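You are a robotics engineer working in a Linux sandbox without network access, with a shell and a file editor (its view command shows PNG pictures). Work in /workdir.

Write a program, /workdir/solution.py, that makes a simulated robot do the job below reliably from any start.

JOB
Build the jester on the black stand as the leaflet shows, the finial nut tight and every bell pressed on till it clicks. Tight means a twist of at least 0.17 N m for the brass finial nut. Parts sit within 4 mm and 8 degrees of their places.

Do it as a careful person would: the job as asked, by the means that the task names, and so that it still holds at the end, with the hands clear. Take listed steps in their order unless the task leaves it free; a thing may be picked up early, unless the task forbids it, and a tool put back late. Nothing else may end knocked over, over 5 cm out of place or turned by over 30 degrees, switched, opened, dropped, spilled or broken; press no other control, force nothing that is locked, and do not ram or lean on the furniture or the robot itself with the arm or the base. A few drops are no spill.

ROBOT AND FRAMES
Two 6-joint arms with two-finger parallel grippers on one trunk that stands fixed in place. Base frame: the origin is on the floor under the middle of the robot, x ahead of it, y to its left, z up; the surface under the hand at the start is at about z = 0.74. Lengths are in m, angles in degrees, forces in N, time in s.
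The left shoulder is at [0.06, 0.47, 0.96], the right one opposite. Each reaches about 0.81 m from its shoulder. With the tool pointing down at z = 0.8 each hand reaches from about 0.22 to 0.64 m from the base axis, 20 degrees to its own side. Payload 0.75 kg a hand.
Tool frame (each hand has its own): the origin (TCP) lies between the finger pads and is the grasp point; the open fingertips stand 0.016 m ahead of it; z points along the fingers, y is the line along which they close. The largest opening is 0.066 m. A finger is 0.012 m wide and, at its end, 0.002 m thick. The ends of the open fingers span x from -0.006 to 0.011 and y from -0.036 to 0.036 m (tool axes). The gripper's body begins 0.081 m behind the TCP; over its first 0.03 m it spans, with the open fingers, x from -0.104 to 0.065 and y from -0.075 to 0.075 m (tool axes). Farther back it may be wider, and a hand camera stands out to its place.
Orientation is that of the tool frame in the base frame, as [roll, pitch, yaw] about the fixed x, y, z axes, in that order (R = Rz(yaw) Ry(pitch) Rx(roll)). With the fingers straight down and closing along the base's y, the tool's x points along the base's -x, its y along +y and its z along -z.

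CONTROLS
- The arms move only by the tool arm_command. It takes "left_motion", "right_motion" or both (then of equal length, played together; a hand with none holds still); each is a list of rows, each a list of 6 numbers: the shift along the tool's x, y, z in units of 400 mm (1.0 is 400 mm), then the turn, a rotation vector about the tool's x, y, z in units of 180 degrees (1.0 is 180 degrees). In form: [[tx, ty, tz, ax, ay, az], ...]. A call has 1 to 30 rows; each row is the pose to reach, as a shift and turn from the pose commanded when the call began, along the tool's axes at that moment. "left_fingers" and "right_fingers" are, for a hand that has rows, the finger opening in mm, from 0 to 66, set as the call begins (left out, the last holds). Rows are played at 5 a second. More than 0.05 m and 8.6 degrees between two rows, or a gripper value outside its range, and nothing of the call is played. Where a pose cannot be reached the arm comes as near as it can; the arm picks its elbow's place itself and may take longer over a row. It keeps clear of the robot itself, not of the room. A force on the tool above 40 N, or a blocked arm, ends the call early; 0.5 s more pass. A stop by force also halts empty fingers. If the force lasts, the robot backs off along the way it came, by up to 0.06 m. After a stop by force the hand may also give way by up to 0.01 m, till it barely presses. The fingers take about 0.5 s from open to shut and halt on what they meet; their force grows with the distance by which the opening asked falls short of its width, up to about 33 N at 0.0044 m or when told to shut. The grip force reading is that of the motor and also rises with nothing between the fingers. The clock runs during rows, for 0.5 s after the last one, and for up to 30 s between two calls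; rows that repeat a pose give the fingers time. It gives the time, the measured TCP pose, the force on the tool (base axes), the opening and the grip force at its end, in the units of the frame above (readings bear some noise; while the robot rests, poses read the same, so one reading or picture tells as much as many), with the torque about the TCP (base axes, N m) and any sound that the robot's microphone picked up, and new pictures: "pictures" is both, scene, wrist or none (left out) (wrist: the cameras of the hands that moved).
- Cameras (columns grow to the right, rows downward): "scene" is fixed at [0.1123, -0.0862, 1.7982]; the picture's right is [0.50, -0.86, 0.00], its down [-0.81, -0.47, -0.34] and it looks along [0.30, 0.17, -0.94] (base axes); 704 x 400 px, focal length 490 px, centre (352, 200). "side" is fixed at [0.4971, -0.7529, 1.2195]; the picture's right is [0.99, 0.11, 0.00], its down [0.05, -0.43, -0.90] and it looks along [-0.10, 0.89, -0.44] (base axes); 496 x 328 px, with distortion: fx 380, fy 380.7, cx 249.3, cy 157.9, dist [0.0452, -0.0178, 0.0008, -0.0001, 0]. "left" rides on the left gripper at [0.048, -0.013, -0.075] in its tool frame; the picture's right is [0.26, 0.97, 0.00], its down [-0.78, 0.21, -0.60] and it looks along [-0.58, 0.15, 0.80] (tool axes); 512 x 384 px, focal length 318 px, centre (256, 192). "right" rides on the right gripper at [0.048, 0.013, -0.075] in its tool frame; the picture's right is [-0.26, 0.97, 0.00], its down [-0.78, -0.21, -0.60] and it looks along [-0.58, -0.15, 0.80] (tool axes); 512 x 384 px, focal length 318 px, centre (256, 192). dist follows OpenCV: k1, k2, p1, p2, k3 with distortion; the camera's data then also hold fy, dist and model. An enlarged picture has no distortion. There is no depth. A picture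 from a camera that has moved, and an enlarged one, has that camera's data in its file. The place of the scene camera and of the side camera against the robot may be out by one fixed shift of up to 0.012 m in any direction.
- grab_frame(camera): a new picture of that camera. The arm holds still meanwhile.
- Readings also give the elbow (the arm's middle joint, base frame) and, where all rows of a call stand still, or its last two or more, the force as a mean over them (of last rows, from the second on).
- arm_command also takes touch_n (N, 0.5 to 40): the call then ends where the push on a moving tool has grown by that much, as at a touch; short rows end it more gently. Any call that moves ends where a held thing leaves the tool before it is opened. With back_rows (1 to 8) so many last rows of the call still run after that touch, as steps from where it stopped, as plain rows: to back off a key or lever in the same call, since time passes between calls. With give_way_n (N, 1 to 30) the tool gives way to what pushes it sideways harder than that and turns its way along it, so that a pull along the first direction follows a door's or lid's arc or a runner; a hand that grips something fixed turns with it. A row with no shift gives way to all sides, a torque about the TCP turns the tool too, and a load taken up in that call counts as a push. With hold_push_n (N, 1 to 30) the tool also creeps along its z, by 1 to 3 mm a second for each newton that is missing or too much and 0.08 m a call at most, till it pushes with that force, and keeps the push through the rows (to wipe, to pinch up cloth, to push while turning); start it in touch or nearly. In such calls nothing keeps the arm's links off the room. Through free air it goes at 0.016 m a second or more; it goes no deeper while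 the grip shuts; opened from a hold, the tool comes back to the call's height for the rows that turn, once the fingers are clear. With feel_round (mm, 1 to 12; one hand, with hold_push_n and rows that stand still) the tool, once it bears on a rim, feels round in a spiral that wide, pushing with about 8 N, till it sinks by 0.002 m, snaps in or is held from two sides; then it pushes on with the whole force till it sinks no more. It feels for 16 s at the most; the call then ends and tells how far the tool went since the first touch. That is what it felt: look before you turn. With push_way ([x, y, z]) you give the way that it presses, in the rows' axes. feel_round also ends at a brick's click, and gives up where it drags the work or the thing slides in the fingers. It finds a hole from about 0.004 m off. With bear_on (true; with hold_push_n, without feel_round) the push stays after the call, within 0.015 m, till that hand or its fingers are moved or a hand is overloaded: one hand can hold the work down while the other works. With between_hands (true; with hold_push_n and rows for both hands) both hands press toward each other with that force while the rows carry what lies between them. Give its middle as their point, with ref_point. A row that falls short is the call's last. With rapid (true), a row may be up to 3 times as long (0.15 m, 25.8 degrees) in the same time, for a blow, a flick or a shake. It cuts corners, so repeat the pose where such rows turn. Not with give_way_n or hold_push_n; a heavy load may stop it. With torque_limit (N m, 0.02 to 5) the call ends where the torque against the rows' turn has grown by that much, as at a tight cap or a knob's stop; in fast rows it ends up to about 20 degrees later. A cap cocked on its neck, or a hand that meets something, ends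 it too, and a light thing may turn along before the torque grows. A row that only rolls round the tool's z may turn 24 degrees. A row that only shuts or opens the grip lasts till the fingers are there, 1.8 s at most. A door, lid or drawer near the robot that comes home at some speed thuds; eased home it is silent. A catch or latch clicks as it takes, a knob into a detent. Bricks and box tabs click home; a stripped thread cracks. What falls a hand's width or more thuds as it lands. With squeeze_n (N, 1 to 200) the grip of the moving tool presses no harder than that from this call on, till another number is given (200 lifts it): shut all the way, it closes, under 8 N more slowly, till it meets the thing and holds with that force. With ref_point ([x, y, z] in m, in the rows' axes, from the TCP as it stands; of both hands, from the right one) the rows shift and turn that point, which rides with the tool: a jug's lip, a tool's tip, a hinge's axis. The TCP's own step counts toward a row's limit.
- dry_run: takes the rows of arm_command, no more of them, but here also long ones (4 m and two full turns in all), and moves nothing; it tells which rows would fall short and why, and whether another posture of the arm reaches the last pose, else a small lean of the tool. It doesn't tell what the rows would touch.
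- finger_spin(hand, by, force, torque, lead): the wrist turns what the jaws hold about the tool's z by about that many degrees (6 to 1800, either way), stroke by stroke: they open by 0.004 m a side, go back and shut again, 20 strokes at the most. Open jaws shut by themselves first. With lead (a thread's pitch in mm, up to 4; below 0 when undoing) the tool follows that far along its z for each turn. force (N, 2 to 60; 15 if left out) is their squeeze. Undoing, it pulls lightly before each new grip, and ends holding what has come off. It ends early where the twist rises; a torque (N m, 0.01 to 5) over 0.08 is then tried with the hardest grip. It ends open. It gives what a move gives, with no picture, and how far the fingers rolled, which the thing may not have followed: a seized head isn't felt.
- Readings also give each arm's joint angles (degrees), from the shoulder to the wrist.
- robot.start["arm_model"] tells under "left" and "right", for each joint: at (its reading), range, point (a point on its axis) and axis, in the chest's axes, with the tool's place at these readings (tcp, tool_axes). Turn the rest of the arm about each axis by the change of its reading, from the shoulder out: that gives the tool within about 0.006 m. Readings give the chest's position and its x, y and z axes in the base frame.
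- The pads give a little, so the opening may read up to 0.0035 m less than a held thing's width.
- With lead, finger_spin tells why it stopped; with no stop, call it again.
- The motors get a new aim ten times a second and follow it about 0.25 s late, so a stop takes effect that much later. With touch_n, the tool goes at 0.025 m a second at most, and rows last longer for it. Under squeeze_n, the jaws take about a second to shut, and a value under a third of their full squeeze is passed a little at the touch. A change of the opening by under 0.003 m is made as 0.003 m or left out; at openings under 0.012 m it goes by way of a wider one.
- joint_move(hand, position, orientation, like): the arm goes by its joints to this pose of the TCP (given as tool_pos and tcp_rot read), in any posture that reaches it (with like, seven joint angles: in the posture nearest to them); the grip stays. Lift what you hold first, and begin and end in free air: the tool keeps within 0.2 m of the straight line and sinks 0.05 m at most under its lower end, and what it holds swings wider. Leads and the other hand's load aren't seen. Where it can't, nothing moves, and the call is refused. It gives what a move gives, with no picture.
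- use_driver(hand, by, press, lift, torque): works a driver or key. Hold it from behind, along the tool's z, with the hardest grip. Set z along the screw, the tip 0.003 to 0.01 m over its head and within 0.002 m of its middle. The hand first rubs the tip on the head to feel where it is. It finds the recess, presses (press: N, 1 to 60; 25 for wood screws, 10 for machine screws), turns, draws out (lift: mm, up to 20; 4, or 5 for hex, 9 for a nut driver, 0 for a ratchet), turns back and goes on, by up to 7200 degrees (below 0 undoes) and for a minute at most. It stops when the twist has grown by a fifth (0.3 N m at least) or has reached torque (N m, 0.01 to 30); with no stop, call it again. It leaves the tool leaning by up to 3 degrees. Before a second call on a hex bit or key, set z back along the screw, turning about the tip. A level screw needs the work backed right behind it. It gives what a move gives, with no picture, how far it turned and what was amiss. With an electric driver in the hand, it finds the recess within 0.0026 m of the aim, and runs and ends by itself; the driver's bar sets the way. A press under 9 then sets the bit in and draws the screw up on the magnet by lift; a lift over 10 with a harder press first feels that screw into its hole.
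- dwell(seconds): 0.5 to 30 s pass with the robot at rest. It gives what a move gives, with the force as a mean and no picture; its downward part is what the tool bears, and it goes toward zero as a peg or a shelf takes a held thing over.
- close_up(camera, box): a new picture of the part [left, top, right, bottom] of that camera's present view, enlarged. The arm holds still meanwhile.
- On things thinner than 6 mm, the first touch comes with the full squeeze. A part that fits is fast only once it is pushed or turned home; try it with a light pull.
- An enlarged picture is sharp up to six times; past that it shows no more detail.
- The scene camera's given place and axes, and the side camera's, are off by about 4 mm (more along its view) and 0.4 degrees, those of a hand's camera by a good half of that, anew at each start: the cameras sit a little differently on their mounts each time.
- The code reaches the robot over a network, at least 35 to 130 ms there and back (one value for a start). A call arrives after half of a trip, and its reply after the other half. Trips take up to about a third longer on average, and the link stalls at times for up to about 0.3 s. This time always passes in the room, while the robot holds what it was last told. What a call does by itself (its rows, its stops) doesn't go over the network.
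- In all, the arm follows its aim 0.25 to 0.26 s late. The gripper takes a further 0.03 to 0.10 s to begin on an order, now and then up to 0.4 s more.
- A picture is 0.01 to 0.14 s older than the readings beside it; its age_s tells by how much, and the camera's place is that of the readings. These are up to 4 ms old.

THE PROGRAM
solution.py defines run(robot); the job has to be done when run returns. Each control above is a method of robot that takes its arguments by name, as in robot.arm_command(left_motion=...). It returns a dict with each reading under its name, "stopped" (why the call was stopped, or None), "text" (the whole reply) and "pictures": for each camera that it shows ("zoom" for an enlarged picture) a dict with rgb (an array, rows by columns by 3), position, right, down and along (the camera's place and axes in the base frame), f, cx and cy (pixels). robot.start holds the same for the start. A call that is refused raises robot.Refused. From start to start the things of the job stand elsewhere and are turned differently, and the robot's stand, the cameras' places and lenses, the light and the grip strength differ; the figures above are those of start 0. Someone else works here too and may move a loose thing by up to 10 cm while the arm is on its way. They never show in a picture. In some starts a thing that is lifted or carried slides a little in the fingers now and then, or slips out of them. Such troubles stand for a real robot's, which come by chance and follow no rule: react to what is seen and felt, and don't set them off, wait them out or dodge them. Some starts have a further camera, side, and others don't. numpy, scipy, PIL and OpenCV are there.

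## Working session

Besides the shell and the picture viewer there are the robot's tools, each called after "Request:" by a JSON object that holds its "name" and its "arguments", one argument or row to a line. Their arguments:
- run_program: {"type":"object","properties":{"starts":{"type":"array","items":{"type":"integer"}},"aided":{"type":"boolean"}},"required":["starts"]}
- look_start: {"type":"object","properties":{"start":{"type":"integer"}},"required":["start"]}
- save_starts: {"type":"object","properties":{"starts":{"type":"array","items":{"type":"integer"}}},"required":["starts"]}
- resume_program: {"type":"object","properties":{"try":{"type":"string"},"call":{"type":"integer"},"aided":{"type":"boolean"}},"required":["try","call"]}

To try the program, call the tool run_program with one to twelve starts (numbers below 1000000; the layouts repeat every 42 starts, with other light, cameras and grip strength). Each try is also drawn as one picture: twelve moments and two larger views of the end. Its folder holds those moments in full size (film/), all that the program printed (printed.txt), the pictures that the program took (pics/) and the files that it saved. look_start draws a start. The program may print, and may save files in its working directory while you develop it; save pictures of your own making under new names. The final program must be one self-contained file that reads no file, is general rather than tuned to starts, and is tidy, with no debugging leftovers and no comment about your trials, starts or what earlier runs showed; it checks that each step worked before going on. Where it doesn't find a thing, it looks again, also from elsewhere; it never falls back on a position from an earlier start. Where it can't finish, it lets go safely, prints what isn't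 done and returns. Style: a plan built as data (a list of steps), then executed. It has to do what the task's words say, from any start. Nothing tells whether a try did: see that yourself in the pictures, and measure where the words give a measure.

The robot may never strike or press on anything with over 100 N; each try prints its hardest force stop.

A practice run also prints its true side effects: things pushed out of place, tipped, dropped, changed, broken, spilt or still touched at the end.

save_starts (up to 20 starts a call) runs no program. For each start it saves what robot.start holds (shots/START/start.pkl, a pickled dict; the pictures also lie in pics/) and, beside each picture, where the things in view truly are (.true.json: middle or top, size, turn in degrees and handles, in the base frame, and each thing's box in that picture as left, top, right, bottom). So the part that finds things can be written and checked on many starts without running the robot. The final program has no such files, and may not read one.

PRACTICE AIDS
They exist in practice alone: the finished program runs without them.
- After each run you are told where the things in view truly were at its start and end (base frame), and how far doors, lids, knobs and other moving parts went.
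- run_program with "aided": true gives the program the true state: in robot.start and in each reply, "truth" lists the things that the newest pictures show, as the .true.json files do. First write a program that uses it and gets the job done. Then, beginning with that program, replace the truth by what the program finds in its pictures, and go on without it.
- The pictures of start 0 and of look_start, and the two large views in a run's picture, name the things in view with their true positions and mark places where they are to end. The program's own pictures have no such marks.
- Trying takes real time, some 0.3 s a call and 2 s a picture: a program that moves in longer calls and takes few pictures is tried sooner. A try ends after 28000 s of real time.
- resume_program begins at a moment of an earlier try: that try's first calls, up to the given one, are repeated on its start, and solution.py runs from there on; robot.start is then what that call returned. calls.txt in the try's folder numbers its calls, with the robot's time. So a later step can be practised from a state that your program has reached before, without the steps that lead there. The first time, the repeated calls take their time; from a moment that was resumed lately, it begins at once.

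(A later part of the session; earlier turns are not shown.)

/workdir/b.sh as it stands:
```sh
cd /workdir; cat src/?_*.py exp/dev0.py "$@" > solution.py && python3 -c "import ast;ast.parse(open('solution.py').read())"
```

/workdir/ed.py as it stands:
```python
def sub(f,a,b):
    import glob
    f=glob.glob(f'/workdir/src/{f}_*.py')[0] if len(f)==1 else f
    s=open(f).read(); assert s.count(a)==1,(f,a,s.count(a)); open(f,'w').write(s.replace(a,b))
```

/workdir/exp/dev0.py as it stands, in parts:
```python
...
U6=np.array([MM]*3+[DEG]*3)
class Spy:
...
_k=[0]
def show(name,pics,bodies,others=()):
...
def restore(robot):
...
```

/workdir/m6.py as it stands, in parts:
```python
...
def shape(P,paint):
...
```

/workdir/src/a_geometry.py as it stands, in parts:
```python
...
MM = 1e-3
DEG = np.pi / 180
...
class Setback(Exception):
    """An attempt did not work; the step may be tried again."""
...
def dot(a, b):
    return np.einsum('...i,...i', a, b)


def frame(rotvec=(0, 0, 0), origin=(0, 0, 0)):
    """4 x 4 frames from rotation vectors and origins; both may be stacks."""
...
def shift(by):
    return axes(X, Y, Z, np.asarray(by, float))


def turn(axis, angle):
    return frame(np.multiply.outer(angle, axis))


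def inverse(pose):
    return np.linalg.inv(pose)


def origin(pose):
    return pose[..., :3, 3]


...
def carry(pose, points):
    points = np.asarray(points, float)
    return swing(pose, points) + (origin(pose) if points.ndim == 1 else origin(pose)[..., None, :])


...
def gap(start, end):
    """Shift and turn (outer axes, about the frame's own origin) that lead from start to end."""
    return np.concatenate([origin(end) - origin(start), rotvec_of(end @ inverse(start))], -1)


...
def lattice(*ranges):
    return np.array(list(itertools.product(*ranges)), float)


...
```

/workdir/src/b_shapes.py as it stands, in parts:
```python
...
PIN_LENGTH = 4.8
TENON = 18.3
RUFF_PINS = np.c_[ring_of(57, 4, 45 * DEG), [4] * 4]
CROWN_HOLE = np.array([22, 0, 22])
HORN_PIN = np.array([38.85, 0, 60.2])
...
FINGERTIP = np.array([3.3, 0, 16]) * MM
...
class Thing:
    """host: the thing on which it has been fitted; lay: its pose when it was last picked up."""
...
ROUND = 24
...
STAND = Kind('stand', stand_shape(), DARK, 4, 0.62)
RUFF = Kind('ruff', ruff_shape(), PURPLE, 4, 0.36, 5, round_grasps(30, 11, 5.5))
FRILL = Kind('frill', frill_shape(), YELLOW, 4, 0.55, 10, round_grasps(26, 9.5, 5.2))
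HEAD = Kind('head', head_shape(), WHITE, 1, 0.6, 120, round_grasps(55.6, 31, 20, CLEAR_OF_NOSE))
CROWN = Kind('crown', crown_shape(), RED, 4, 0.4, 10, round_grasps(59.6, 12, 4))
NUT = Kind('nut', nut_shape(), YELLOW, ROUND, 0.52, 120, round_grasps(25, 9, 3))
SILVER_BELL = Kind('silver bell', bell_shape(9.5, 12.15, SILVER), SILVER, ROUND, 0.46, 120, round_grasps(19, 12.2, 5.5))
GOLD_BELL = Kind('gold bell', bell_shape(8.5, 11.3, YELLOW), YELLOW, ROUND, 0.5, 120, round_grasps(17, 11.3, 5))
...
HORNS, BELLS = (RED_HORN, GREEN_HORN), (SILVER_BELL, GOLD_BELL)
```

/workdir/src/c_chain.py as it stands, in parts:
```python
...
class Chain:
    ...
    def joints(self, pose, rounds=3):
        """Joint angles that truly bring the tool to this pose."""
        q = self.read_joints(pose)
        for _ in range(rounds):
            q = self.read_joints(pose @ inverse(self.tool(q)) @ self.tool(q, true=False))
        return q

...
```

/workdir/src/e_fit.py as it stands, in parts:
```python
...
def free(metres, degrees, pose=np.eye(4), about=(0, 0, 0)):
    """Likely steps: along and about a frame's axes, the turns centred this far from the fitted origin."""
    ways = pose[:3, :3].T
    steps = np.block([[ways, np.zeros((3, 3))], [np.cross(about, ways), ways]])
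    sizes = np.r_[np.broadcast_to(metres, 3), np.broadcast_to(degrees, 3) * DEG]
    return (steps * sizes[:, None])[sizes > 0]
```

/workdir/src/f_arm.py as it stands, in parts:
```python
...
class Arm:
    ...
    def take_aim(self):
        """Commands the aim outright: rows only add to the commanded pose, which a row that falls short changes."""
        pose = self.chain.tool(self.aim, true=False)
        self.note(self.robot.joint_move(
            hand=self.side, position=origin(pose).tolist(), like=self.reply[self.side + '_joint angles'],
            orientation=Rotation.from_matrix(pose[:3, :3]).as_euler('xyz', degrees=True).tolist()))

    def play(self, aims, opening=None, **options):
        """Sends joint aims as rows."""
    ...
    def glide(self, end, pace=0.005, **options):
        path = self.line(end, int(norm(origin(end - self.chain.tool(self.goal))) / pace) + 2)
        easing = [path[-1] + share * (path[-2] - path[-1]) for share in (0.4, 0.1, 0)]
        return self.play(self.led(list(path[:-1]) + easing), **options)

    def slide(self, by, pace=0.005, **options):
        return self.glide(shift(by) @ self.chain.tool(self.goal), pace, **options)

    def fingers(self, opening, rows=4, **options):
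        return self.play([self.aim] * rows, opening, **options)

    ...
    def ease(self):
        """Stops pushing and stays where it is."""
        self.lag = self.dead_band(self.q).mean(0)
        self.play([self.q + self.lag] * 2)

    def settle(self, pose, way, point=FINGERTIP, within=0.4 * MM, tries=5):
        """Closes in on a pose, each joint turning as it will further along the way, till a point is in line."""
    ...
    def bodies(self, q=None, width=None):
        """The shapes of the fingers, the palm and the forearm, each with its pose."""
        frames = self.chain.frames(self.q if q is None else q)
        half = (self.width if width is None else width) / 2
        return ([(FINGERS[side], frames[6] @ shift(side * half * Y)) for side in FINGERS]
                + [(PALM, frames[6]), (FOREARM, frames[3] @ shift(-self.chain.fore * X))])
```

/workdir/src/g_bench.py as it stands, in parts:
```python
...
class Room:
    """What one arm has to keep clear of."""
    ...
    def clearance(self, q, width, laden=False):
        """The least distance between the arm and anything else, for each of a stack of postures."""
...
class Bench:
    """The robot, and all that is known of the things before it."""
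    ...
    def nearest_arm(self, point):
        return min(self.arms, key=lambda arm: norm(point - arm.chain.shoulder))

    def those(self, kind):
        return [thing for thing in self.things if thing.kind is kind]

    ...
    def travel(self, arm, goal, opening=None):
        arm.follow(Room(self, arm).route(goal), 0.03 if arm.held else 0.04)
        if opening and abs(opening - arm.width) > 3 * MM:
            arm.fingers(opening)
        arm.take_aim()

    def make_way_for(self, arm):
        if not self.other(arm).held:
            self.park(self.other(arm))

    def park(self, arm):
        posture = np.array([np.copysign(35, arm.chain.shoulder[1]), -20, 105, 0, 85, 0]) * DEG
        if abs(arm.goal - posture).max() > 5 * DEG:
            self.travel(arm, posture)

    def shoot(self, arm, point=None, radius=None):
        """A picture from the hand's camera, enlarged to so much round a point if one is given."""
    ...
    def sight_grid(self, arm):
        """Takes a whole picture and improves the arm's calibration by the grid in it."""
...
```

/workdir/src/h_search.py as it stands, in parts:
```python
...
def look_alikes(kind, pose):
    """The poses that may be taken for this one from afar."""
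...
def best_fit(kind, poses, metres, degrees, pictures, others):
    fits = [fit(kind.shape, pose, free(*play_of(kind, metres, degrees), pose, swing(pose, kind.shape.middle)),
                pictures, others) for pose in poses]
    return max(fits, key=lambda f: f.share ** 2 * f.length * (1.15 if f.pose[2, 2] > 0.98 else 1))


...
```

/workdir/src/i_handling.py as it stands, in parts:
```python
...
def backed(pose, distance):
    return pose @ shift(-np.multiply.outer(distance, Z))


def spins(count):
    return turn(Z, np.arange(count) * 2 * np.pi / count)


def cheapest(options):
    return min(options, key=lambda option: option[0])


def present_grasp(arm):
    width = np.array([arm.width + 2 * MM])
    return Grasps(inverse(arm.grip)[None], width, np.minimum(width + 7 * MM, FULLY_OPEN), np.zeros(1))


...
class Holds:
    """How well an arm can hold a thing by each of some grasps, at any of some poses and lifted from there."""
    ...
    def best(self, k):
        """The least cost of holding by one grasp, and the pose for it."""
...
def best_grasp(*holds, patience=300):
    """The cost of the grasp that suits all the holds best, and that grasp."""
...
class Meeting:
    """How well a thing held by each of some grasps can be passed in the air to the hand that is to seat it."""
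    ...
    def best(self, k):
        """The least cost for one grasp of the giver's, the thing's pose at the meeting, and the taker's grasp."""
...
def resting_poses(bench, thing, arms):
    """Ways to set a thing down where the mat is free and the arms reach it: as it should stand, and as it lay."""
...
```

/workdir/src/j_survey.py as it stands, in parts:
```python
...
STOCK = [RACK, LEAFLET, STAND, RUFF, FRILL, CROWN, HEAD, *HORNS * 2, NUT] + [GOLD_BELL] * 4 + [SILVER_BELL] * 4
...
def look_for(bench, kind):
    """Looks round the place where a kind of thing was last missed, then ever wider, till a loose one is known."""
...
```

```bash
cd /workdir && cat > src/k_hands.py <<'E'


# ---------------------------------------------------------------- taking, passing and setting down

PINCH = FINGERTIP - 4 * MM * Z


def close_on(bench, arm, thing, grasp, squeeze=200):
    """Takes a last look at a thing, brings the fingers round it and shuts them."""
    kind = thing.kind
    bench.make_way_for(arm)
    arm.fingers(grasp.opening)
    bench.travel(arm, arm.chain.joints(backed(thing.pose @ grasp.frame, STAND_OFF)))
    bench.sight_grid(arm)
    picture = bench.shoot(arm, thing.middle, kind.shape.radius + 8 * MM)
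    metres, degrees = (1.5 * MM, 2.5) if bench.other(arm).held else ([1.5 * MM, 1.5 * MM, 0.3 * MM], [0.7, 0.7, 1.5])
    seen = bench.refit(thing, free(metres, degrees, about=thing.middle - origin(thing.pose)), [picture])
    if seen.share < 0.45 * kind.clarity:
        raise Setback('the %s has moved' % kind.name)
    tool = seen.pose @ grasp.frame
    arm.glide(backed(tool, 0.03))
    arm.settle(backed(tool, 0.02), tool[:3, 2], within=0.6 * MM)
    arm.glide(tool, 3 * MM)
    arm.top_up(tool)
    if norm(carry(arm.pose, FINGERTIP) - carry(tool, FINGERTIP)) > 4 * MM:
        raise Setback('the fingers do not get round the %s' % kind.name)
    arm.fingers(0, 7, squeeze_n=squeeze)
    if arm.width < 0.8 * grasp.width - 3 * MM:
        raise Setback('the fingers missed the %s' % kind.name)
    grip = inverse(arm.pose) @ seen.pose
    arm.held, arm.grip = thing, shift(-carry(grip @ grasp.frame, PINCH)[1] * Y) @ grip


def check_grip(bench, arm):
    """Sees how the held thing sits in the fingers; returns the picture."""
    thing, kind = arm.held, arm.held.kind
    picture = bench.shoot(arm, thing.middle, min(kind.shape.radius + 12 * MM, 0.055))
    picture.slack = 0.05 * MM

    def refit(rotvec, scale):
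        pose = arm.pose @ frame(rotvec, PINCH) @ shift(-PINCH) @ arm.grip
        freedom = free([MM, 0.4 * MM, MM], [2, 3, 2], arm.pose, carry(arm.pose, PINCH) - origin(pose))
        return fit(kind.shape, pose, scale * freedom, [picture], bench.bodies(thing))

    seen = refit(0 * Z, 1)
    if seen.share < 0.9 * kind.clarity:
        turns = lattice([-20, 0, 20], [-40, -20, 0, 20, 40], [-22, 0, 22]) if kind.lean > 90 else np.outer([-12, 0, 12], Y)
        other = max((refit(rotvec * DEG, 3) for rotvec in turns), key=lambda f: f.share * f.length)
        seen = other if other.share > 1.15 * seen.share else seen
    if seen.share < 0.45 * kind.clarity:
        raise Setback('the %s is not made out in the fingers' % kind.name)
    thing.pose, arm.grip = seen.pose, inverse(arm.pose) @ seen.pose
    return picture


def pick_up(bench, arm, thing, grasp, squeeze=200):
    thing.lay, rise = thing.pose, lift_for(bench, thing)
    close_on(bench, arm, thing, grasp, squeeze)
    arm.slide(rise * Z)
    arm.fingers(0, 2, squeeze_n=200)
    check_grip(bench, arm)


def lift_for(bench, thing):
    """How far a thing has to go straight up to be free."""
    post = carry(bench.those(STAND)[0].pose, POST_TOP * MM * Z) - origin(thing.pose)
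    return max(LIFT, post[2] + 0.015) if norm(post[:2]) < 10 * MM else LIFT


def let_go(arm):
    arm.held = None
    arm.fingers(arm.width + 10 * MM)
    arm.glide(backed(arm.pose, STAND_OFF), 4 * MM)


def set_down(bench, arm, next_arm):
    """Sets the held thing down where the arm that takes it next will reach it well."""
    thing = arm.held
    for poses in resting_poses(bench, thing, [arm, next_arm]):
        cost, pose = Holds(bench, arm, thing, present_grasp(arm), poses, LIFT).best(0)
        if cost < np.inf:
            tool = pose @ inverse(arm.grip)
            bench.make_way_for(arm)
            bench.travel(arm, arm.chain.joints(shift(LIFT * Z) @ tool))
            arm.settle(shift(8 * MM * Z) @ tool, -Z, within=1.5 * MM)
            arm.glide(shift(-1.5 * MM * Z) @ tool, 2 * MM)
            return let_go(arm)
    raise Setback('there is no way to set the %s down' % thing.kind.name)


def hand_over(bench, giver, puts):
    thing, taker = giver.held, puts.arm
    cost, pose, grasp = Meeting(bench, thing, present_grasp(giver), puts).best(0)
    if cost == np.inf:
        raise Setback('the %s cannot be passed on as it is held' % thing.kind.name)
    bench.travel(giver, giver.chain.joints(pose @ inverse(giver.grip)))
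    check_grip(bench, giver)
    close_on(bench, taker, thing, grasp)
    let_go(giver)
    check_grip(bench, taker)
    bench.park(giver)


def fetch(bench, thing, seats, rise, sight_seat):
    """Gets a thing into a hand that can seat it, by way of the other hand or the mat if need be; returns that arm."""
    kind = thing.kind
    for _ in range(4):
        inspect(bench, thing)
        picks = {arm: Holds(bench, arm, thing, kind.grasps, thing.pose, lift_for(bench, thing)) for arm in bench.arms}
        puts = {arm: Holds(bench, arm, thing, kind.grasps, seats, rise) for arm in bench.arms}
        put_cost, _, fitter = cheapest((*best_grasp(puts[arm]), arm) for arm in bench.arms)
        if put_cost == np.inf:
            raise Setback('neither hand can bring the %s to its place' % kind.name)
        ways = [(*best_grasp(picks[arm], puts[arm]), arm, arm) for arm in bench.arms]
        reaches = list(picks.values())
        if kind.makeshifts and cheapest(ways)[0] > DETOUR:
            for arm in bench.arms:
                giver = bench.other(arm)
                if picks[giver].costs.min() < np.inf:
                    meeting = Meeting(bench, thing, kind.grasps, puts[arm])
                    ways.append((*best_grasp(picks[giver], meeting, patience=50), giver, arm))
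            reaches += [Holds(bench, arm, thing, kind.makeshifts, thing.pose, LIFT) for arm in bench.arms]
        cost, grasp, picker, arm = cheapest(ways)
        pick_cost, relay_grasp, relay_arm = cheapest((*best_grasp(holds), holds.arm) for holds in reaches)
        if cost < pick_cost + put_cost + DETOUR:
            sight_seat(arm)
            pick_up(bench, picker, thing, grasp)
            if picker is not arm:
                hand_over(bench, picker, puts[arm])
            return arm
        if pick_cost == np.inf:
            raise Setback('neither hand can get hold of the %s' % kind.name)
        pick_up(bench, relay_arm, thing, relay_grasp, 12)
        set_down(bench, relay_arm, fitter)
    raise Setback('the %s does not come to lie handily' % kind.name)
E
cat > src/l_fitting.py <<'E'


# ---------------------------------------------------------------- fitting things on

def tip_of(kind):
    """The point of a thing that meets its host first."""
    return -TENON * MM * Z * (kind in HORNS)


class Guide:
    """Moves a held thing along the vertical through its seat; heights count from there."""

    def __init__(self, bench, arm, seat):
        self.bench, self.arm, self.seat = bench, arm, seat
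        self.tip = tip_of(arm.held.kind)
        self.offset, self.spin = np.zeros(3), 0.

    @property
    def point(self):
        return carry(self.arm.grip, self.tip)

    @property
    def miss(self):
        return carry(self.arm.pose, self.point) - carry(self.seat, self.tip)

    @property
    def height(self):
        return self.miss[2]

    def tool(self, height):
        return shift(self.offset + height * Z) @ self.seat @ turn(Z, self.spin) @ inverse(self.arm.grip)

    def press(self, force):
        self.arm.exert(self.arm.chain.joints(self.tool(self.height)), self.point, np.r_[-force * Z, 0, 0, 0])

    def sink(self, height, stride, forces=(6,)):
        """Goes down stride by stride, pressing where the thing hangs back; False if it is held up."""
        goal = self.height
        while goal > height:
            goal = max(height, min(goal, self.height) - stride)
            self.arm.glide(self.tool(goal), max(2 * MM, stride / 5))
            if self.height > goal + 2.5 * MM:
                for force in forces:
                    self.press(force)
                    if self.height < goal + 1.4 * MM:
                        break
                else:
                    return False
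        return True

    def enter(self, entry):
        """Gets the thing started: where it lands on the rim, it is lifted and tried at the next likeliest place."""
        places = lattice(*[np.arange(-4, 4.1, 0.25) * MM] * 2, [0])
        belief, drift = np.exp(-dot(places, places) / (2 * (1.3 * MM) ** 2)), np.zeros(3)
        for peck in range(12):
            self.offset = places[belief.argmax()] - drift
            self.arm.settle(self.tool(entry + 2.5 * MM), -Z, self.point)
            if self.sink(max(0, entry - 22 * MM), 8 * MM if entry < 8 * MM else 5 * MM):
                return
            belief *= 1 - 0.9 * np.exp(-(norm((places - self.miss)[:, :2], axis=1) / (1.1 * MM)) ** 4)
            drift += 0.5 * (self.miss * [1, 1, 0] - self.offset - drift)
            if self.height < entry - 5 * MM:
                self.spin = (-1) ** peck * 4 * DEG
            self.arm.glide(self.tool(entry + 9 * MM), 3 * MM)
            check_grip(self.bench, self.arm)
        raise Setback('the %s does not go on' % self.arm.held.kind.name)


def slide_home(guide, entry):
    guide.enter(entry)
    if not guide.sink(0, 15 * MM, (6, 12, 18, 25)):
        raise Setback('the %s jams' % guide.arm.held.kind.name)
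    for force in (6, 12):
        guide.press(force)


def click_on(guide, entry):
    guide.arm.heard = ''
    guide.enter(entry)
    for force in (6, 10, 14, 18, 22, 25, 28, 31, 34):
        guide.press(force)
        if re.search('snap|click', guide.arm.heard):
            return
    raise Setback('the %s does not click' % guide.arm.held.kind.name)


def sight_host(bench, arm, host, point):
    """Measures where a built thing is, above all round the point that is to take the next one."""
    whole, close = bench.views(arm, host, 42, point, 0.022)
    tilt = 0 if host.kind is STAND else 2
    seen = bench.refit(host, free([2.5 * MM, 2.5 * MM, tilt * MM], [tilt] * 3, about=host.middle - origin(host.pose)), whole)
    pose = seen.pose if seen.share > 0.35 * host.kind.clarity else host.pose
    seen = fit(host.kind.shape, pose, free([1.2 * MM, 1.2 * MM, 0.7 * MM], 0), close, bench.bodies(host))
    if seen.share < 0.4 * host.kind.clarity:
        raise Setback('the %s is not where it was' % host.kind.name)
    bench.move(host, seen.pose)


def is_seated(bench, arm, thing, seat):
    """Looks whether a thing is on its seat; notes its pose if it is near."""
    thing.pose = seat
    _, close = bench.views(arm, thing, 45)
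    seen = bench.refit(thing, free([1.5 * MM, 1.5 * MM, 3 * MM], 3, about=thing.middle - origin(seat)), close)
    off = gap(seat, seen.pose) * np.r_[[1] * 5, thing.kind.symmetry != ROUND]
    thing.pose = seen.pose
    return seen.share > 0.45 * thing.kind.clarity and norm(off[:3]) < 4 * MM and norm(off[3:]) < 7 * DEG
E
cat > src/n_plan.py <<'E'


# ---------------------------------------------------------------- the plan

@dataclass
class Place:
    """A seat for a kind of thing in its host's frame; entry: the height over it at which the two first meet."""
    kind: Kind
    host: Kind
    seat: np.ndarray
    entry: float


@dataclass
class Step:
    words: str
    fasten: object
    places: list


def on_post(kind, height):
    return [Place(kind, STAND, shift(height * MM * Z), (POST_TOP - height) * MM)]


PLAN = [
    Step('put the ruff on the post', slide_home, on_post(RUFF, 38)),
    Step('press the silver bells on the ruff', click_on,
         [Place(SILVER_BELL, RUFF, shift(at * MM), PIN_LENGTH * MM) for at in RUFF_PINS]),
    Step('put the frill on the post', slide_home, on_post(FRILL, 54)),
    Step('put the head on the post', slide_home, on_post(HEAD, 67)),
    Step('put the crown on the post', slide_home, on_post(CROWN, 123)),
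    Step('screw the nut on tight', screw_on, on_post(NUT, 145)),
    Step('stand the horns in the crown', slide_home,
         [Place(kind, CROWN, spin @ shift(CROWN_HOLE * MM), TENON * MM) for kind, spin in zip(HORNS * 2, spins(4))]),
    Step('press the gold bells on the horns', click_on,
         [Place(GOLD_BELL, horn, shift(HORN_PIN * MM), PIN_LENGTH * MM) for horn in HORNS]),
]


def loose(bench, kind):
    """The handiest loose thing of a kind."""
    if all(thing.host for thing in bench.those(kind)):
        look_for(bench, kind)
    return min((thing for thing in bench.those(kind) if not thing.host),
               key=lambda thing: thing.tries + norm(thing.middle - bench.nearest_arm(thing.middle).chain.shoulder))


def measure_stand(bench):
    """Finds out how the square post is turned."""
    stand = loose(bench, STAND)
    _, close = bench.views(bench.nearest_arm(stand.middle), stand, 45, carry(stand.pose, 0.14 * Z), 0.025)
    seen = best_fit(STAND, look_alikes(STAND, stand.pose), 2.5 * MM, 10, close, bench.bodies(stand))
    if seen.share < 0.55 * STAND.clarity:
        bench.forget(stand)
    stand.pose = seen.pose


def fit_one(bench, step, place, host):
    """Fetches one thing, fastens it in its place and sees that it is there."""
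    thing, rise = loose(bench, place.kind), place.entry + 0.016
    thing.tries += 1
    turns = place.seat @ spins(max(thing.kind.symmetry, STAND.symmetry * (place.host is STAND)))
    mouth = carry(place.seat, tip_of(thing.kind) + place.entry * Z)
    arm = fetch(bench, thing, host.pose @ turns, rise, lambda arm: sight_host(bench, arm, host, carry(host.pose, mouth)))
    cost, seat = Holds(bench, arm, thing, present_grasp(arm), host.pose @ turns, rise).best(0)
    if cost == np.inf:
        raise Setback('the %s cannot be seated as it is held' % thing.kind.name)
    bench.travel(arm, arm.chain.joints(shift(rise * Z) @ seat @ inverse(arm.grip)))
    check_grip(bench, arm)
    step.fasten(Guide(bench, arm, seat), place.entry)
    arm.ease()
    let_go(arm)
    if thing.kind is HEAD:
        host.pose = seat @ inverse(place.seat)
    if not is_seated(bench, arm, thing, host.pose @ place.seat):
        raise Setback('the %s is not in its place' % thing.kind.name)
    thing.host = host


def free_hands(bench):
    """After a setback: backs off, and sets down what is still held."""
    for arm in sorted(bench.arms, key=lambda arm: bool(arm.held)):
        if arm.held and arm.width < 3 * MM:
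            thing, arm.held = arm.held, None
            bench.things.remove(thing)
            bench.phantoms.append(thing)
        arm.ease()
        if arm.held:
            arm.glide(shift(lift_for(bench, arm.held) * Z) @ arm.pose)
            set_down(bench, arm, bench.other(arm))
        elif Room(bench, arm).clearance(arm.q, arm.width) < 0.012:
            let_go(arm)
        arm.take_aim()


def persist(bench, action, *arguments, tries=7):
    """Does something, starting afresh after each setback; tells whether it got done."""
    for _ in range(tries):
        try:
            action(bench, *arguments)
            return True
        except (Setback, bench.robot.Refused) as setback:
            print('Setback:', setback)
        for _ in range(3):
            try:
                free_hands(bench)
                break
            except (Setback, bench.robot.Refused) as setback:
                print('Setback:', setback)
    return False


def carry_out(bench, step):
    """Fills a step's places, the farthest first, as the nearer things would be in the way."""
    shoulder = bench.nearest_arm(bench.those(STAND)[0].middle).chain.shoulder
    jobs = [(place, host) for place in step.places for host in bench.those(place.host)]
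    jobs.sort(key=lambda job: -norm(origin(job[1].pose @ job[0].seat) - shoulder))
    return all(persist(bench, fit_one, step, *job) for job in jobs)


def run(robot):
    bench, to_do = Bench(robot), list(PLAN)
    if persist(bench, survey, tries=2) and persist(bench, measure_stand):
        while to_do and carry_out(bench, to_do[0]):
            print('Done:', to_do.pop(0).words)
    for arm in bench.arms:
        persist(bench, Bench.park, arm, tries=2)
    for step in to_do:
        print('Not done:', step.words)
E
cat > src/m_nut.py <<'E'


def screw_on(guide, entry):
    pass
E
python3 - <<'E'
from ed import sub
sub('b','PIN_LENGTH = 4.8\n','POST_TOP = 156\nPIN_LENGTH = 4.8\n')
sub('b','''    lay: np.ndarray = None
''','''    lay: np.ndarray = None
    tries: int = 0
''')
sub('f','''    def exert(''','''    def top_up(self, pose):
        """Makes up for what the joints have stayed short of a pose."""
        if norm(carry(self.pose, FINGERTIP) - carry(pose, FINGERTIP)) > 0.7 * MM:
            short = self.goal - self.q
            self.lag = self.lag + short * ((short > 0) == self.forward)
            self.play([self.q + short + self.lag] * 2)

    def exert(''')
sub('g','''    def move(self''','''    def forget(self, thing):
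        self.things.remove(thing)
        self.phantoms.append(thing)
        raise Setback('the %s is not where it was' % thing.kind.name)

    def move(self''')
sub('j','''    bench.things.remove(thing)
    bench.phantoms.append(Thing(kind, supposed))
    raise Setback('the %s is not where it was' % kind.name)
''','''    thing.pose = supposed
    bench.forget(thing)
''')
sub('n','''            bench.things.remove(thing)
            bench.phantoms.append(thing)
''','''            bench.forget(thing)
''')
E
cat > exp/trace.py <<'E'
import sys
_R=[None]; _t0=time.time(); STOP=None; RESUMES={}; SHOW=True
_print0=print
def print(*a): _print0('%4d'%_R[0].n,*a)
def _v(x): return '['+' '.join('%.1f'%v for v in x)+']'
def _name(shape): return ([k.name for k in STOCK if k.shape is shape]+['?'])[0]
_fit=fit
def fit(shape,pose,freedom,pictures,others=(),rounds=3):
    f=_fit(shape,pose,freedom,pictures,others,rounds); fr=sys._getframe(1); who=fr.f_code.co_name
    if who=='refit': who=fr.f_back.f_code.co_name
    if who in ('close_on','sight_host','is_seated') or who.startswith('see_'):
        print('  ',who,_name(shape),'%.2f'%f.share,_v(gap(pose,f.pose)/U6),'#%d'%_k[0])
        if SHOW: show(who+' '+_name(shape),pictures,[(shape,f.pose)],others)
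    return f
_views=Bench.views
def views(s,*a,**k): r=list(_views(s,*a,**k)); s_last[:]=r; return r
s_last=[]; Bench.views=views
_inspect=inspect
def inspect(B,t):
    m=t.middle
    try: _inspect(B,t)
    finally:
        f=_fit(*t.body,free(.1*MM,0),s_last[1],B.bodies(t),1); print('   inspect',t.kind.name,'%.2f'%f.share,_v(t.middle/MM),'moved %.1f tilt %.0f'%(norm(m-t.middle)/MM,np.arccos(min(1,t.pose[2,2]))/DEG),'#%d'%_k[0]); show('inspect',s_last[1],[t.body],B.bodies(t))
_cg=check_grip
def check_grip(B,a):
    g=a.grip; t=a.held; sh=B.shoot; ps=[]
    B.shoot=lambda *x: ps.append(sh(*x)) or ps[-1]
    try: return _cg(B,a)
    finally:
        del B.shoot; f=_fit(t.kind.shape,a.pose@a.grip,free(.1*MM,0),ps,B.bodies(t),1); d=shift(-PINCH)@a.grip@inverse(g)@shift(PINCH)
        print('   grip %.2f'%f.share,_v(gap(np.eye(4),d)/U6),'w %.1f'%(a.width/MM),'#%d'%_k[0]); show('grip',ps,[(t.kind.shape,a.pose@a.grip)],B.bodies(t))
_co=close_on
def close_on(B,a,t,g,*x):
    T=t.pose@g.frame; print('  take',a.side,t.kind.name,'cost %.1f w %.0f/%.0f lean %.0f tilt %.0f'%(g.cost,g.width/MM,g.opening/MM,np.arccos(-T[2,2])/DEG,np.arcsin(abs(T[2,1]))/DEG),_v(carry(g.frame,PINCH)/MM))
    _co(B,a,t,g,*x); print('   shut w %.1f'%(a.width/MM),_v((carry(a.grip@g.frame,FINGERTIP)-FINGERTIP)/MM))
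_sink=Guide.sink
def sink(s,h,*a):
    m=s.miss; r=_sink(s,h,*a); print('   sink',_v(m/MM),'->',_v(s.miss/MM),r,'F',_v(s.arm.force),'lean %.0f'%(np.arccos(-s.arm.pose[2,2])/DEG)); return r
Guide.sink=sink
_press=Guide.press
def press(s,F): _press(s,F); print('    press',F,_v(s.miss/MM),'F',_v(s.arm.force))
Guide.press=press
def _wrap(name):
    f=globals()[name]
    def g(*a,**k): print(' ',name); return f(*a,**k)
    globals()[name]=g
for _n in ('set_down','hand_over','look_for','free_hands'): _wrap(_n)
class Halt(Exception): pass
_fo=fit_one
def fit_one(B,step,place,host):
    if any(t.host is host and t.kind is place.kind and norm(origin(t.pose-host.pose@place.seat))<.01 for t in B.things): return
    if STOP and place.kind.name.endswith(STOP): raise Halt
    print('FIT',place.kind.name,'t %.0f real %.0f'%(B.arms[0].reply['t'],time.time()-_t0)); _fo(B,step,place,host); B.arms[0].fingers(None,1); save(B,B.robot,place.kind.name)
_sv,_ms,_run,_Bench=survey,measure_stand,run,Bench
def survey(B):
    if not B.things: _sv(B); print('found',len(B.things))
def measure_stand(B):
    if not getattr(B,'measured',0): _ms(B); B.measured=1; B.arms[0].fingers(None,1); save(B,B.robot,'stand')
def resumed(robot):
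    import glob
    t=robot.start['t']; n=os.getcwd().split('_start')[-1]
    for f in sorted(glob.glob(f'/workdir/runs/*_start{n}/ck_*.pkl'),key=os.path.getmtime,reverse=True):
        if os.path.exists(f+'.t') and abs(float(open(f+'.t').read())-t)<.11:
            globals()['RESUME']=f; return restore(robot)
    raise RuntimeError('no checkpoint')
_save=save
def save(B,robot,name): _save(B,robot,name); open(f'ck_{robot.n:04d}.pkl.t','w').write(str(B.arms[0].reply['t']))
def run(robot):
    robot=_R[0]=Spy(robot)
    if robot.start['t']>0:
        B=resumed(robot); Bench.__init__=lambda s,r: s.__dict__.update(B.__dict__)
    try: _run(robot)
    except Halt: pass
    except Exception: print(traceback.format_exc()); raise
    print('END real %.0f'%(time.time()-_t0))
E
echo "STOP='nut'" > exp/o.py; sh b.sh exp/trace.py exp/o.py; grep -n "heard" runs/016_start3/log.txt | head -3
```

```text
46:['heard: snap'] ['stopped', 'text', 't', 'heard', 'truth', 'pictures']
```

Request:
{"name": "run_program", "arguments": {
  "starts": [7,1],
  "aided": true
}}

```text
start 7: the program ran to its end; ended at 1432 s after 765 calls; force stops 0; side effects: none; picture: runs/019_start7/film.png
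truly, at the start (base frame, m): black jester stand middle [0.456, 0.098, 0.827], turned -46.0 degrees; purple ruff middle [0.506, 0.313, 0.757], turned -46.0 degrees; yellow frill middle [0.426, 0.488, 0.755], turned -81.0 degrees; masked jester head middle [0.359, 0.325, 0.777], turned -46.0 degrees; harlequin crown middle [0.368, 0.234, 0.76], turned -71.0 degrees; red horn middle [0.522, -0.068, 0.796], turned -1.0 degrees; green horn middle [0.576, -0.039, 0.756], turned -52.0 degrees; red horn middle [0.592, 0.028, 0.753], turned 68.0 degrees; green horn middle [0.573, -0.163, 0.756], turned -48.0 degrees; brass finial nut middle [0.332, 0.491, 0.762], turned 100.0 degrees; silver bell middle [0.496, -0.357, 0.749], turned 91.0 degrees; gold bell middle [0.416, -0.217, 0.759], turned -69.0 degrees; silver bell middle [0.308, -0.072, 0.76], turned 3.0 degrees; gold bell middle [0.337, -0.023, 0.759], turned -89.0 degrees; silver bell middle [0.298, -0.153, 0.76], turned 83.0 degrees; gold bell middle [0.313, 0.063, 0.759], turned 103.0 degrees
truly, at the end (base frame, m): black jester stand middle [0.455, 0.102, 0.827], turned -46.0 degrees; purple ruff middle [0.455, 0.102, 0.795], turned -135.0 degrees; yellow frill middle [0.455, 0.102, 0.809], turned 135.0 degrees; masked jester head middle [0.455, 0.102, 0.844], turned -43.0 degrees; harlequin crown middle [0.455, 0.102, 0.883], turned -136.0 degrees; red horn middle [0.522, -0.068, 0.796], turned -1.0 degrees; green horn middle [0.576, -0.039, 0.756], turned -52.0 degrees; red horn middle [0.592, 0.029, 0.752], turned 67.0 degrees; green horn middle [0.573, -0.163, 0.756], turned -48.0 degrees; brass finial nut middle [0.332, 0.491, 0.762], turned 100.0 degrees; gold bell middle [0.416, -0.217, 0.759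], turned -69.0 degrees; silver bell middle [0.455, 0.159, 0.802], turned 32.0 degrees; gold bell middle [0.337, -0.023, 0.759], turned -89.0 degrees; silver bell middle [0.512, 0.102, 0.802], turned 72.0 degrees; gold bell middle [0.313, 0.063, 0.759], turned 103.0 degrees; silver bell middle [0.455, 0.045, 0.802], turned 96.0 degrees

start 1: the program ran to its end; ended at 1044 s after 525 calls; force stops 0; side effects: none; picture: runs/019_start1/film.png
truly, at the start (base frame, m): black jester stand middle [0.499, -0.028, 0.827], turned -167.0 degrees; purple ruff middle [0.548, 0.216, 0.757], turned 84.0 degrees; yellow frill middle [0.437, 0.401, 0.754], turned 81.0 degrees; masked jester head middle [0.323, 0.238, 0.777], turned 26.0 degrees; harlequin crown middle [0.38, 0.125, 0.76], turned -70.0 degrees; red horn middle [0.502, -0.1, 0.766], turned 149.0 degrees; green horn middle [0.631, -0.18, 0.761], turned 168.0 degrees; red horn middle [0.632, -0.136, 0.754], turned 102.0 degrees; green horn middle [0.663, -0.386, 0.747], turned 32.0 degrees; brass finial nut middle [0.312, 0.16, 0.762], turned -29.0 degrees; silver bell middle [0.335, 0.025, 0.76], turned 13.0 degrees; gold bell middle [0.399, -0.138, 0.759], turned -133.0 degrees; silver bell middle [0.326, -0.335, 0.76], turned -171.0 degrees; gold bell middle [0.321, -0.226, 0.759], turned 180.0 degrees; silver bell middle [0.446, -0.235, 0.76], turned -3.0 degrees; gold bell middle [0.468, -0.435, 0.748], turned -83.0 degrees
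truly, at the end (base frame, m): black jester stand middle [0.508, -0.041, 0.827], turned -178.0 degrees; purple ruff middle [0.509, -0.041, 0.795], turned 89.0 degrees; yellow frill middle [0.437, 0.401, 0.754], turned 81.0 degrees; masked jester head middle [0.323, 0.238, 0.777], turned 26.0 degrees; harlequin crown middle [0.38, 0.125, 0.76], turned -70.0 degrees; red horn middle [0.501, -0.111, 0.763], turned 127.0 degrees; green horn middle [0.631, -0.18, 0.761], turned 168.0 degrees; red horn middle [0.632, -0.136, 0.754], turned 102.0 degrees; green horn middle [0.663, -0.386, 0.747], turned 32.0 degrees; brass finial nut middle [0.312, 0.16, 0.762], turned -29.0 degrees; silver bell middle [0.334, 0.037, 0.76], turned 16.0 degrees; gold bell middle [0.399, -0.138, 0.759], turned -133.0 degrees; silver bell middle [0.55, -0.001, 0.802], turned -141.0 degrees; gold bell middle [0.321, -0.226, 0.759], turned 180.0 degrees; silver bell middle [0.336, -0.053, 0.758], turned -27.0 degrees; gold bell middle [0.468, -0.435, 0.748], turned -83.0 degrees
```

```bash
cd /workdir; ls; wc -l src/* exp/*; ls runs | tail -5; ls runs/019_start1 | head -80; wc runs/019_start*/log.txt
```

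```text
b.sh
ed.py
exp
last.sh
lib.py
m0.py
m1.py
m2.py
m3.py
m4.py
m5.py
m6.py
m7.py
m8.py
mont.py
old
p1.py
p2.py
pics
plot.py
runs
s1.py
s2.py
s3.py
s4.py
s5.py
s6.py
shots
solution.py
src
start0
t1.py
v
   115 src/a_geometry.py
   297 src/b_shapes.py
   117 src/c_chain.py
   196 src/d_picture.py
   147 src/e_fit.py
   165 src/f_arm.py
   197 src/g_bench.py
   169 src/h_search.py
   148 src/i_handling.py
    93 src/j_survey.py
   135 src/k_hands.py
   106 src/l_fitting.py
     4 src/m_nut.py
   128 src/n_plan.py
    44 exp/dev0.py
    25 exp/e1.py
    18 exp/e10.py
     7 exp/e11.py
    19 exp/e12.py
    26 exp/e13.py
    17 exp/e14.py
    19 exp/e15.py
    12 exp/e16.py
    23 exp/e2.py
    25 exp/e3.py
    24 exp/e4.py
    25 exp/e5.py
    33 exp/e6.py
    44 exp/e7.py
    27 exp/e8.py
    12 exp/e9.py
    24 exp/h0.py
     1 exp/o.py
    75 exp/trace.py
  2517 total
018_start2
018_start7
018_start9
019_start1
019_start7
calls.txt
ck_0061.pkl
ck_0061.pkl.t
ck_0132.pkl
ck_0132.pkl.t
ck_0223.pkl
ck_0223.pkl.t
film
film.png
log.txt
pics
printed.txt
solution.py
x000_inspect.jpg
x001_sight_host.jpg
x002_sight_host.jpg
x003_close_on.jpg
x004_grip.jpg
x005_grip.jpg
x006_is_seated.jpg
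x007_inspect.jpg
x008_close_on.jpg
x009_grip.jpg
x010_inspect.jpg
x011_sight_host.jpg
x012_sight_host.jpg
x013_close_on.jpg
x014_grip.jpg
x015_grip.jpg
x016_is_seated.jpg
x017_inspect.jpg
x018_sight_host.jpg
x019_sight_host.jpg
x020_close_on.jpg
x021_grip.jpg
x022_grip.jpg
x023_is_seated.jpg
x024_inspect.jpg
x025_sight_host.jpg
x026_sight_host.jpg
x027_close_on.jpg
x028_grip.jpg
x029_inspect.jpg
x030_sight_host.jpg
x031_sight_host.jpg
x032_close_on.jpg
x033_grip.jpg
x034_inspect.jpg
x035_sight_host.jpg
x036_sight_host.jpg
x037_close_on.jpg
x038_grip.jpg
x039_grip.jpg
x040_grip.jpg
x041_inspect.jpg
x042_sight_host.jpg
x043_sight_host.jpg
x044_inspect.jpg
x045_inspect.jpg
x046_sight_host.jpg
x047_sight_host.jpg
  129  1278  6689 runs/019_start1/log.txt
  208  2161 11198 runs/019_start7/log.txt
  337  3439 17887 total
```

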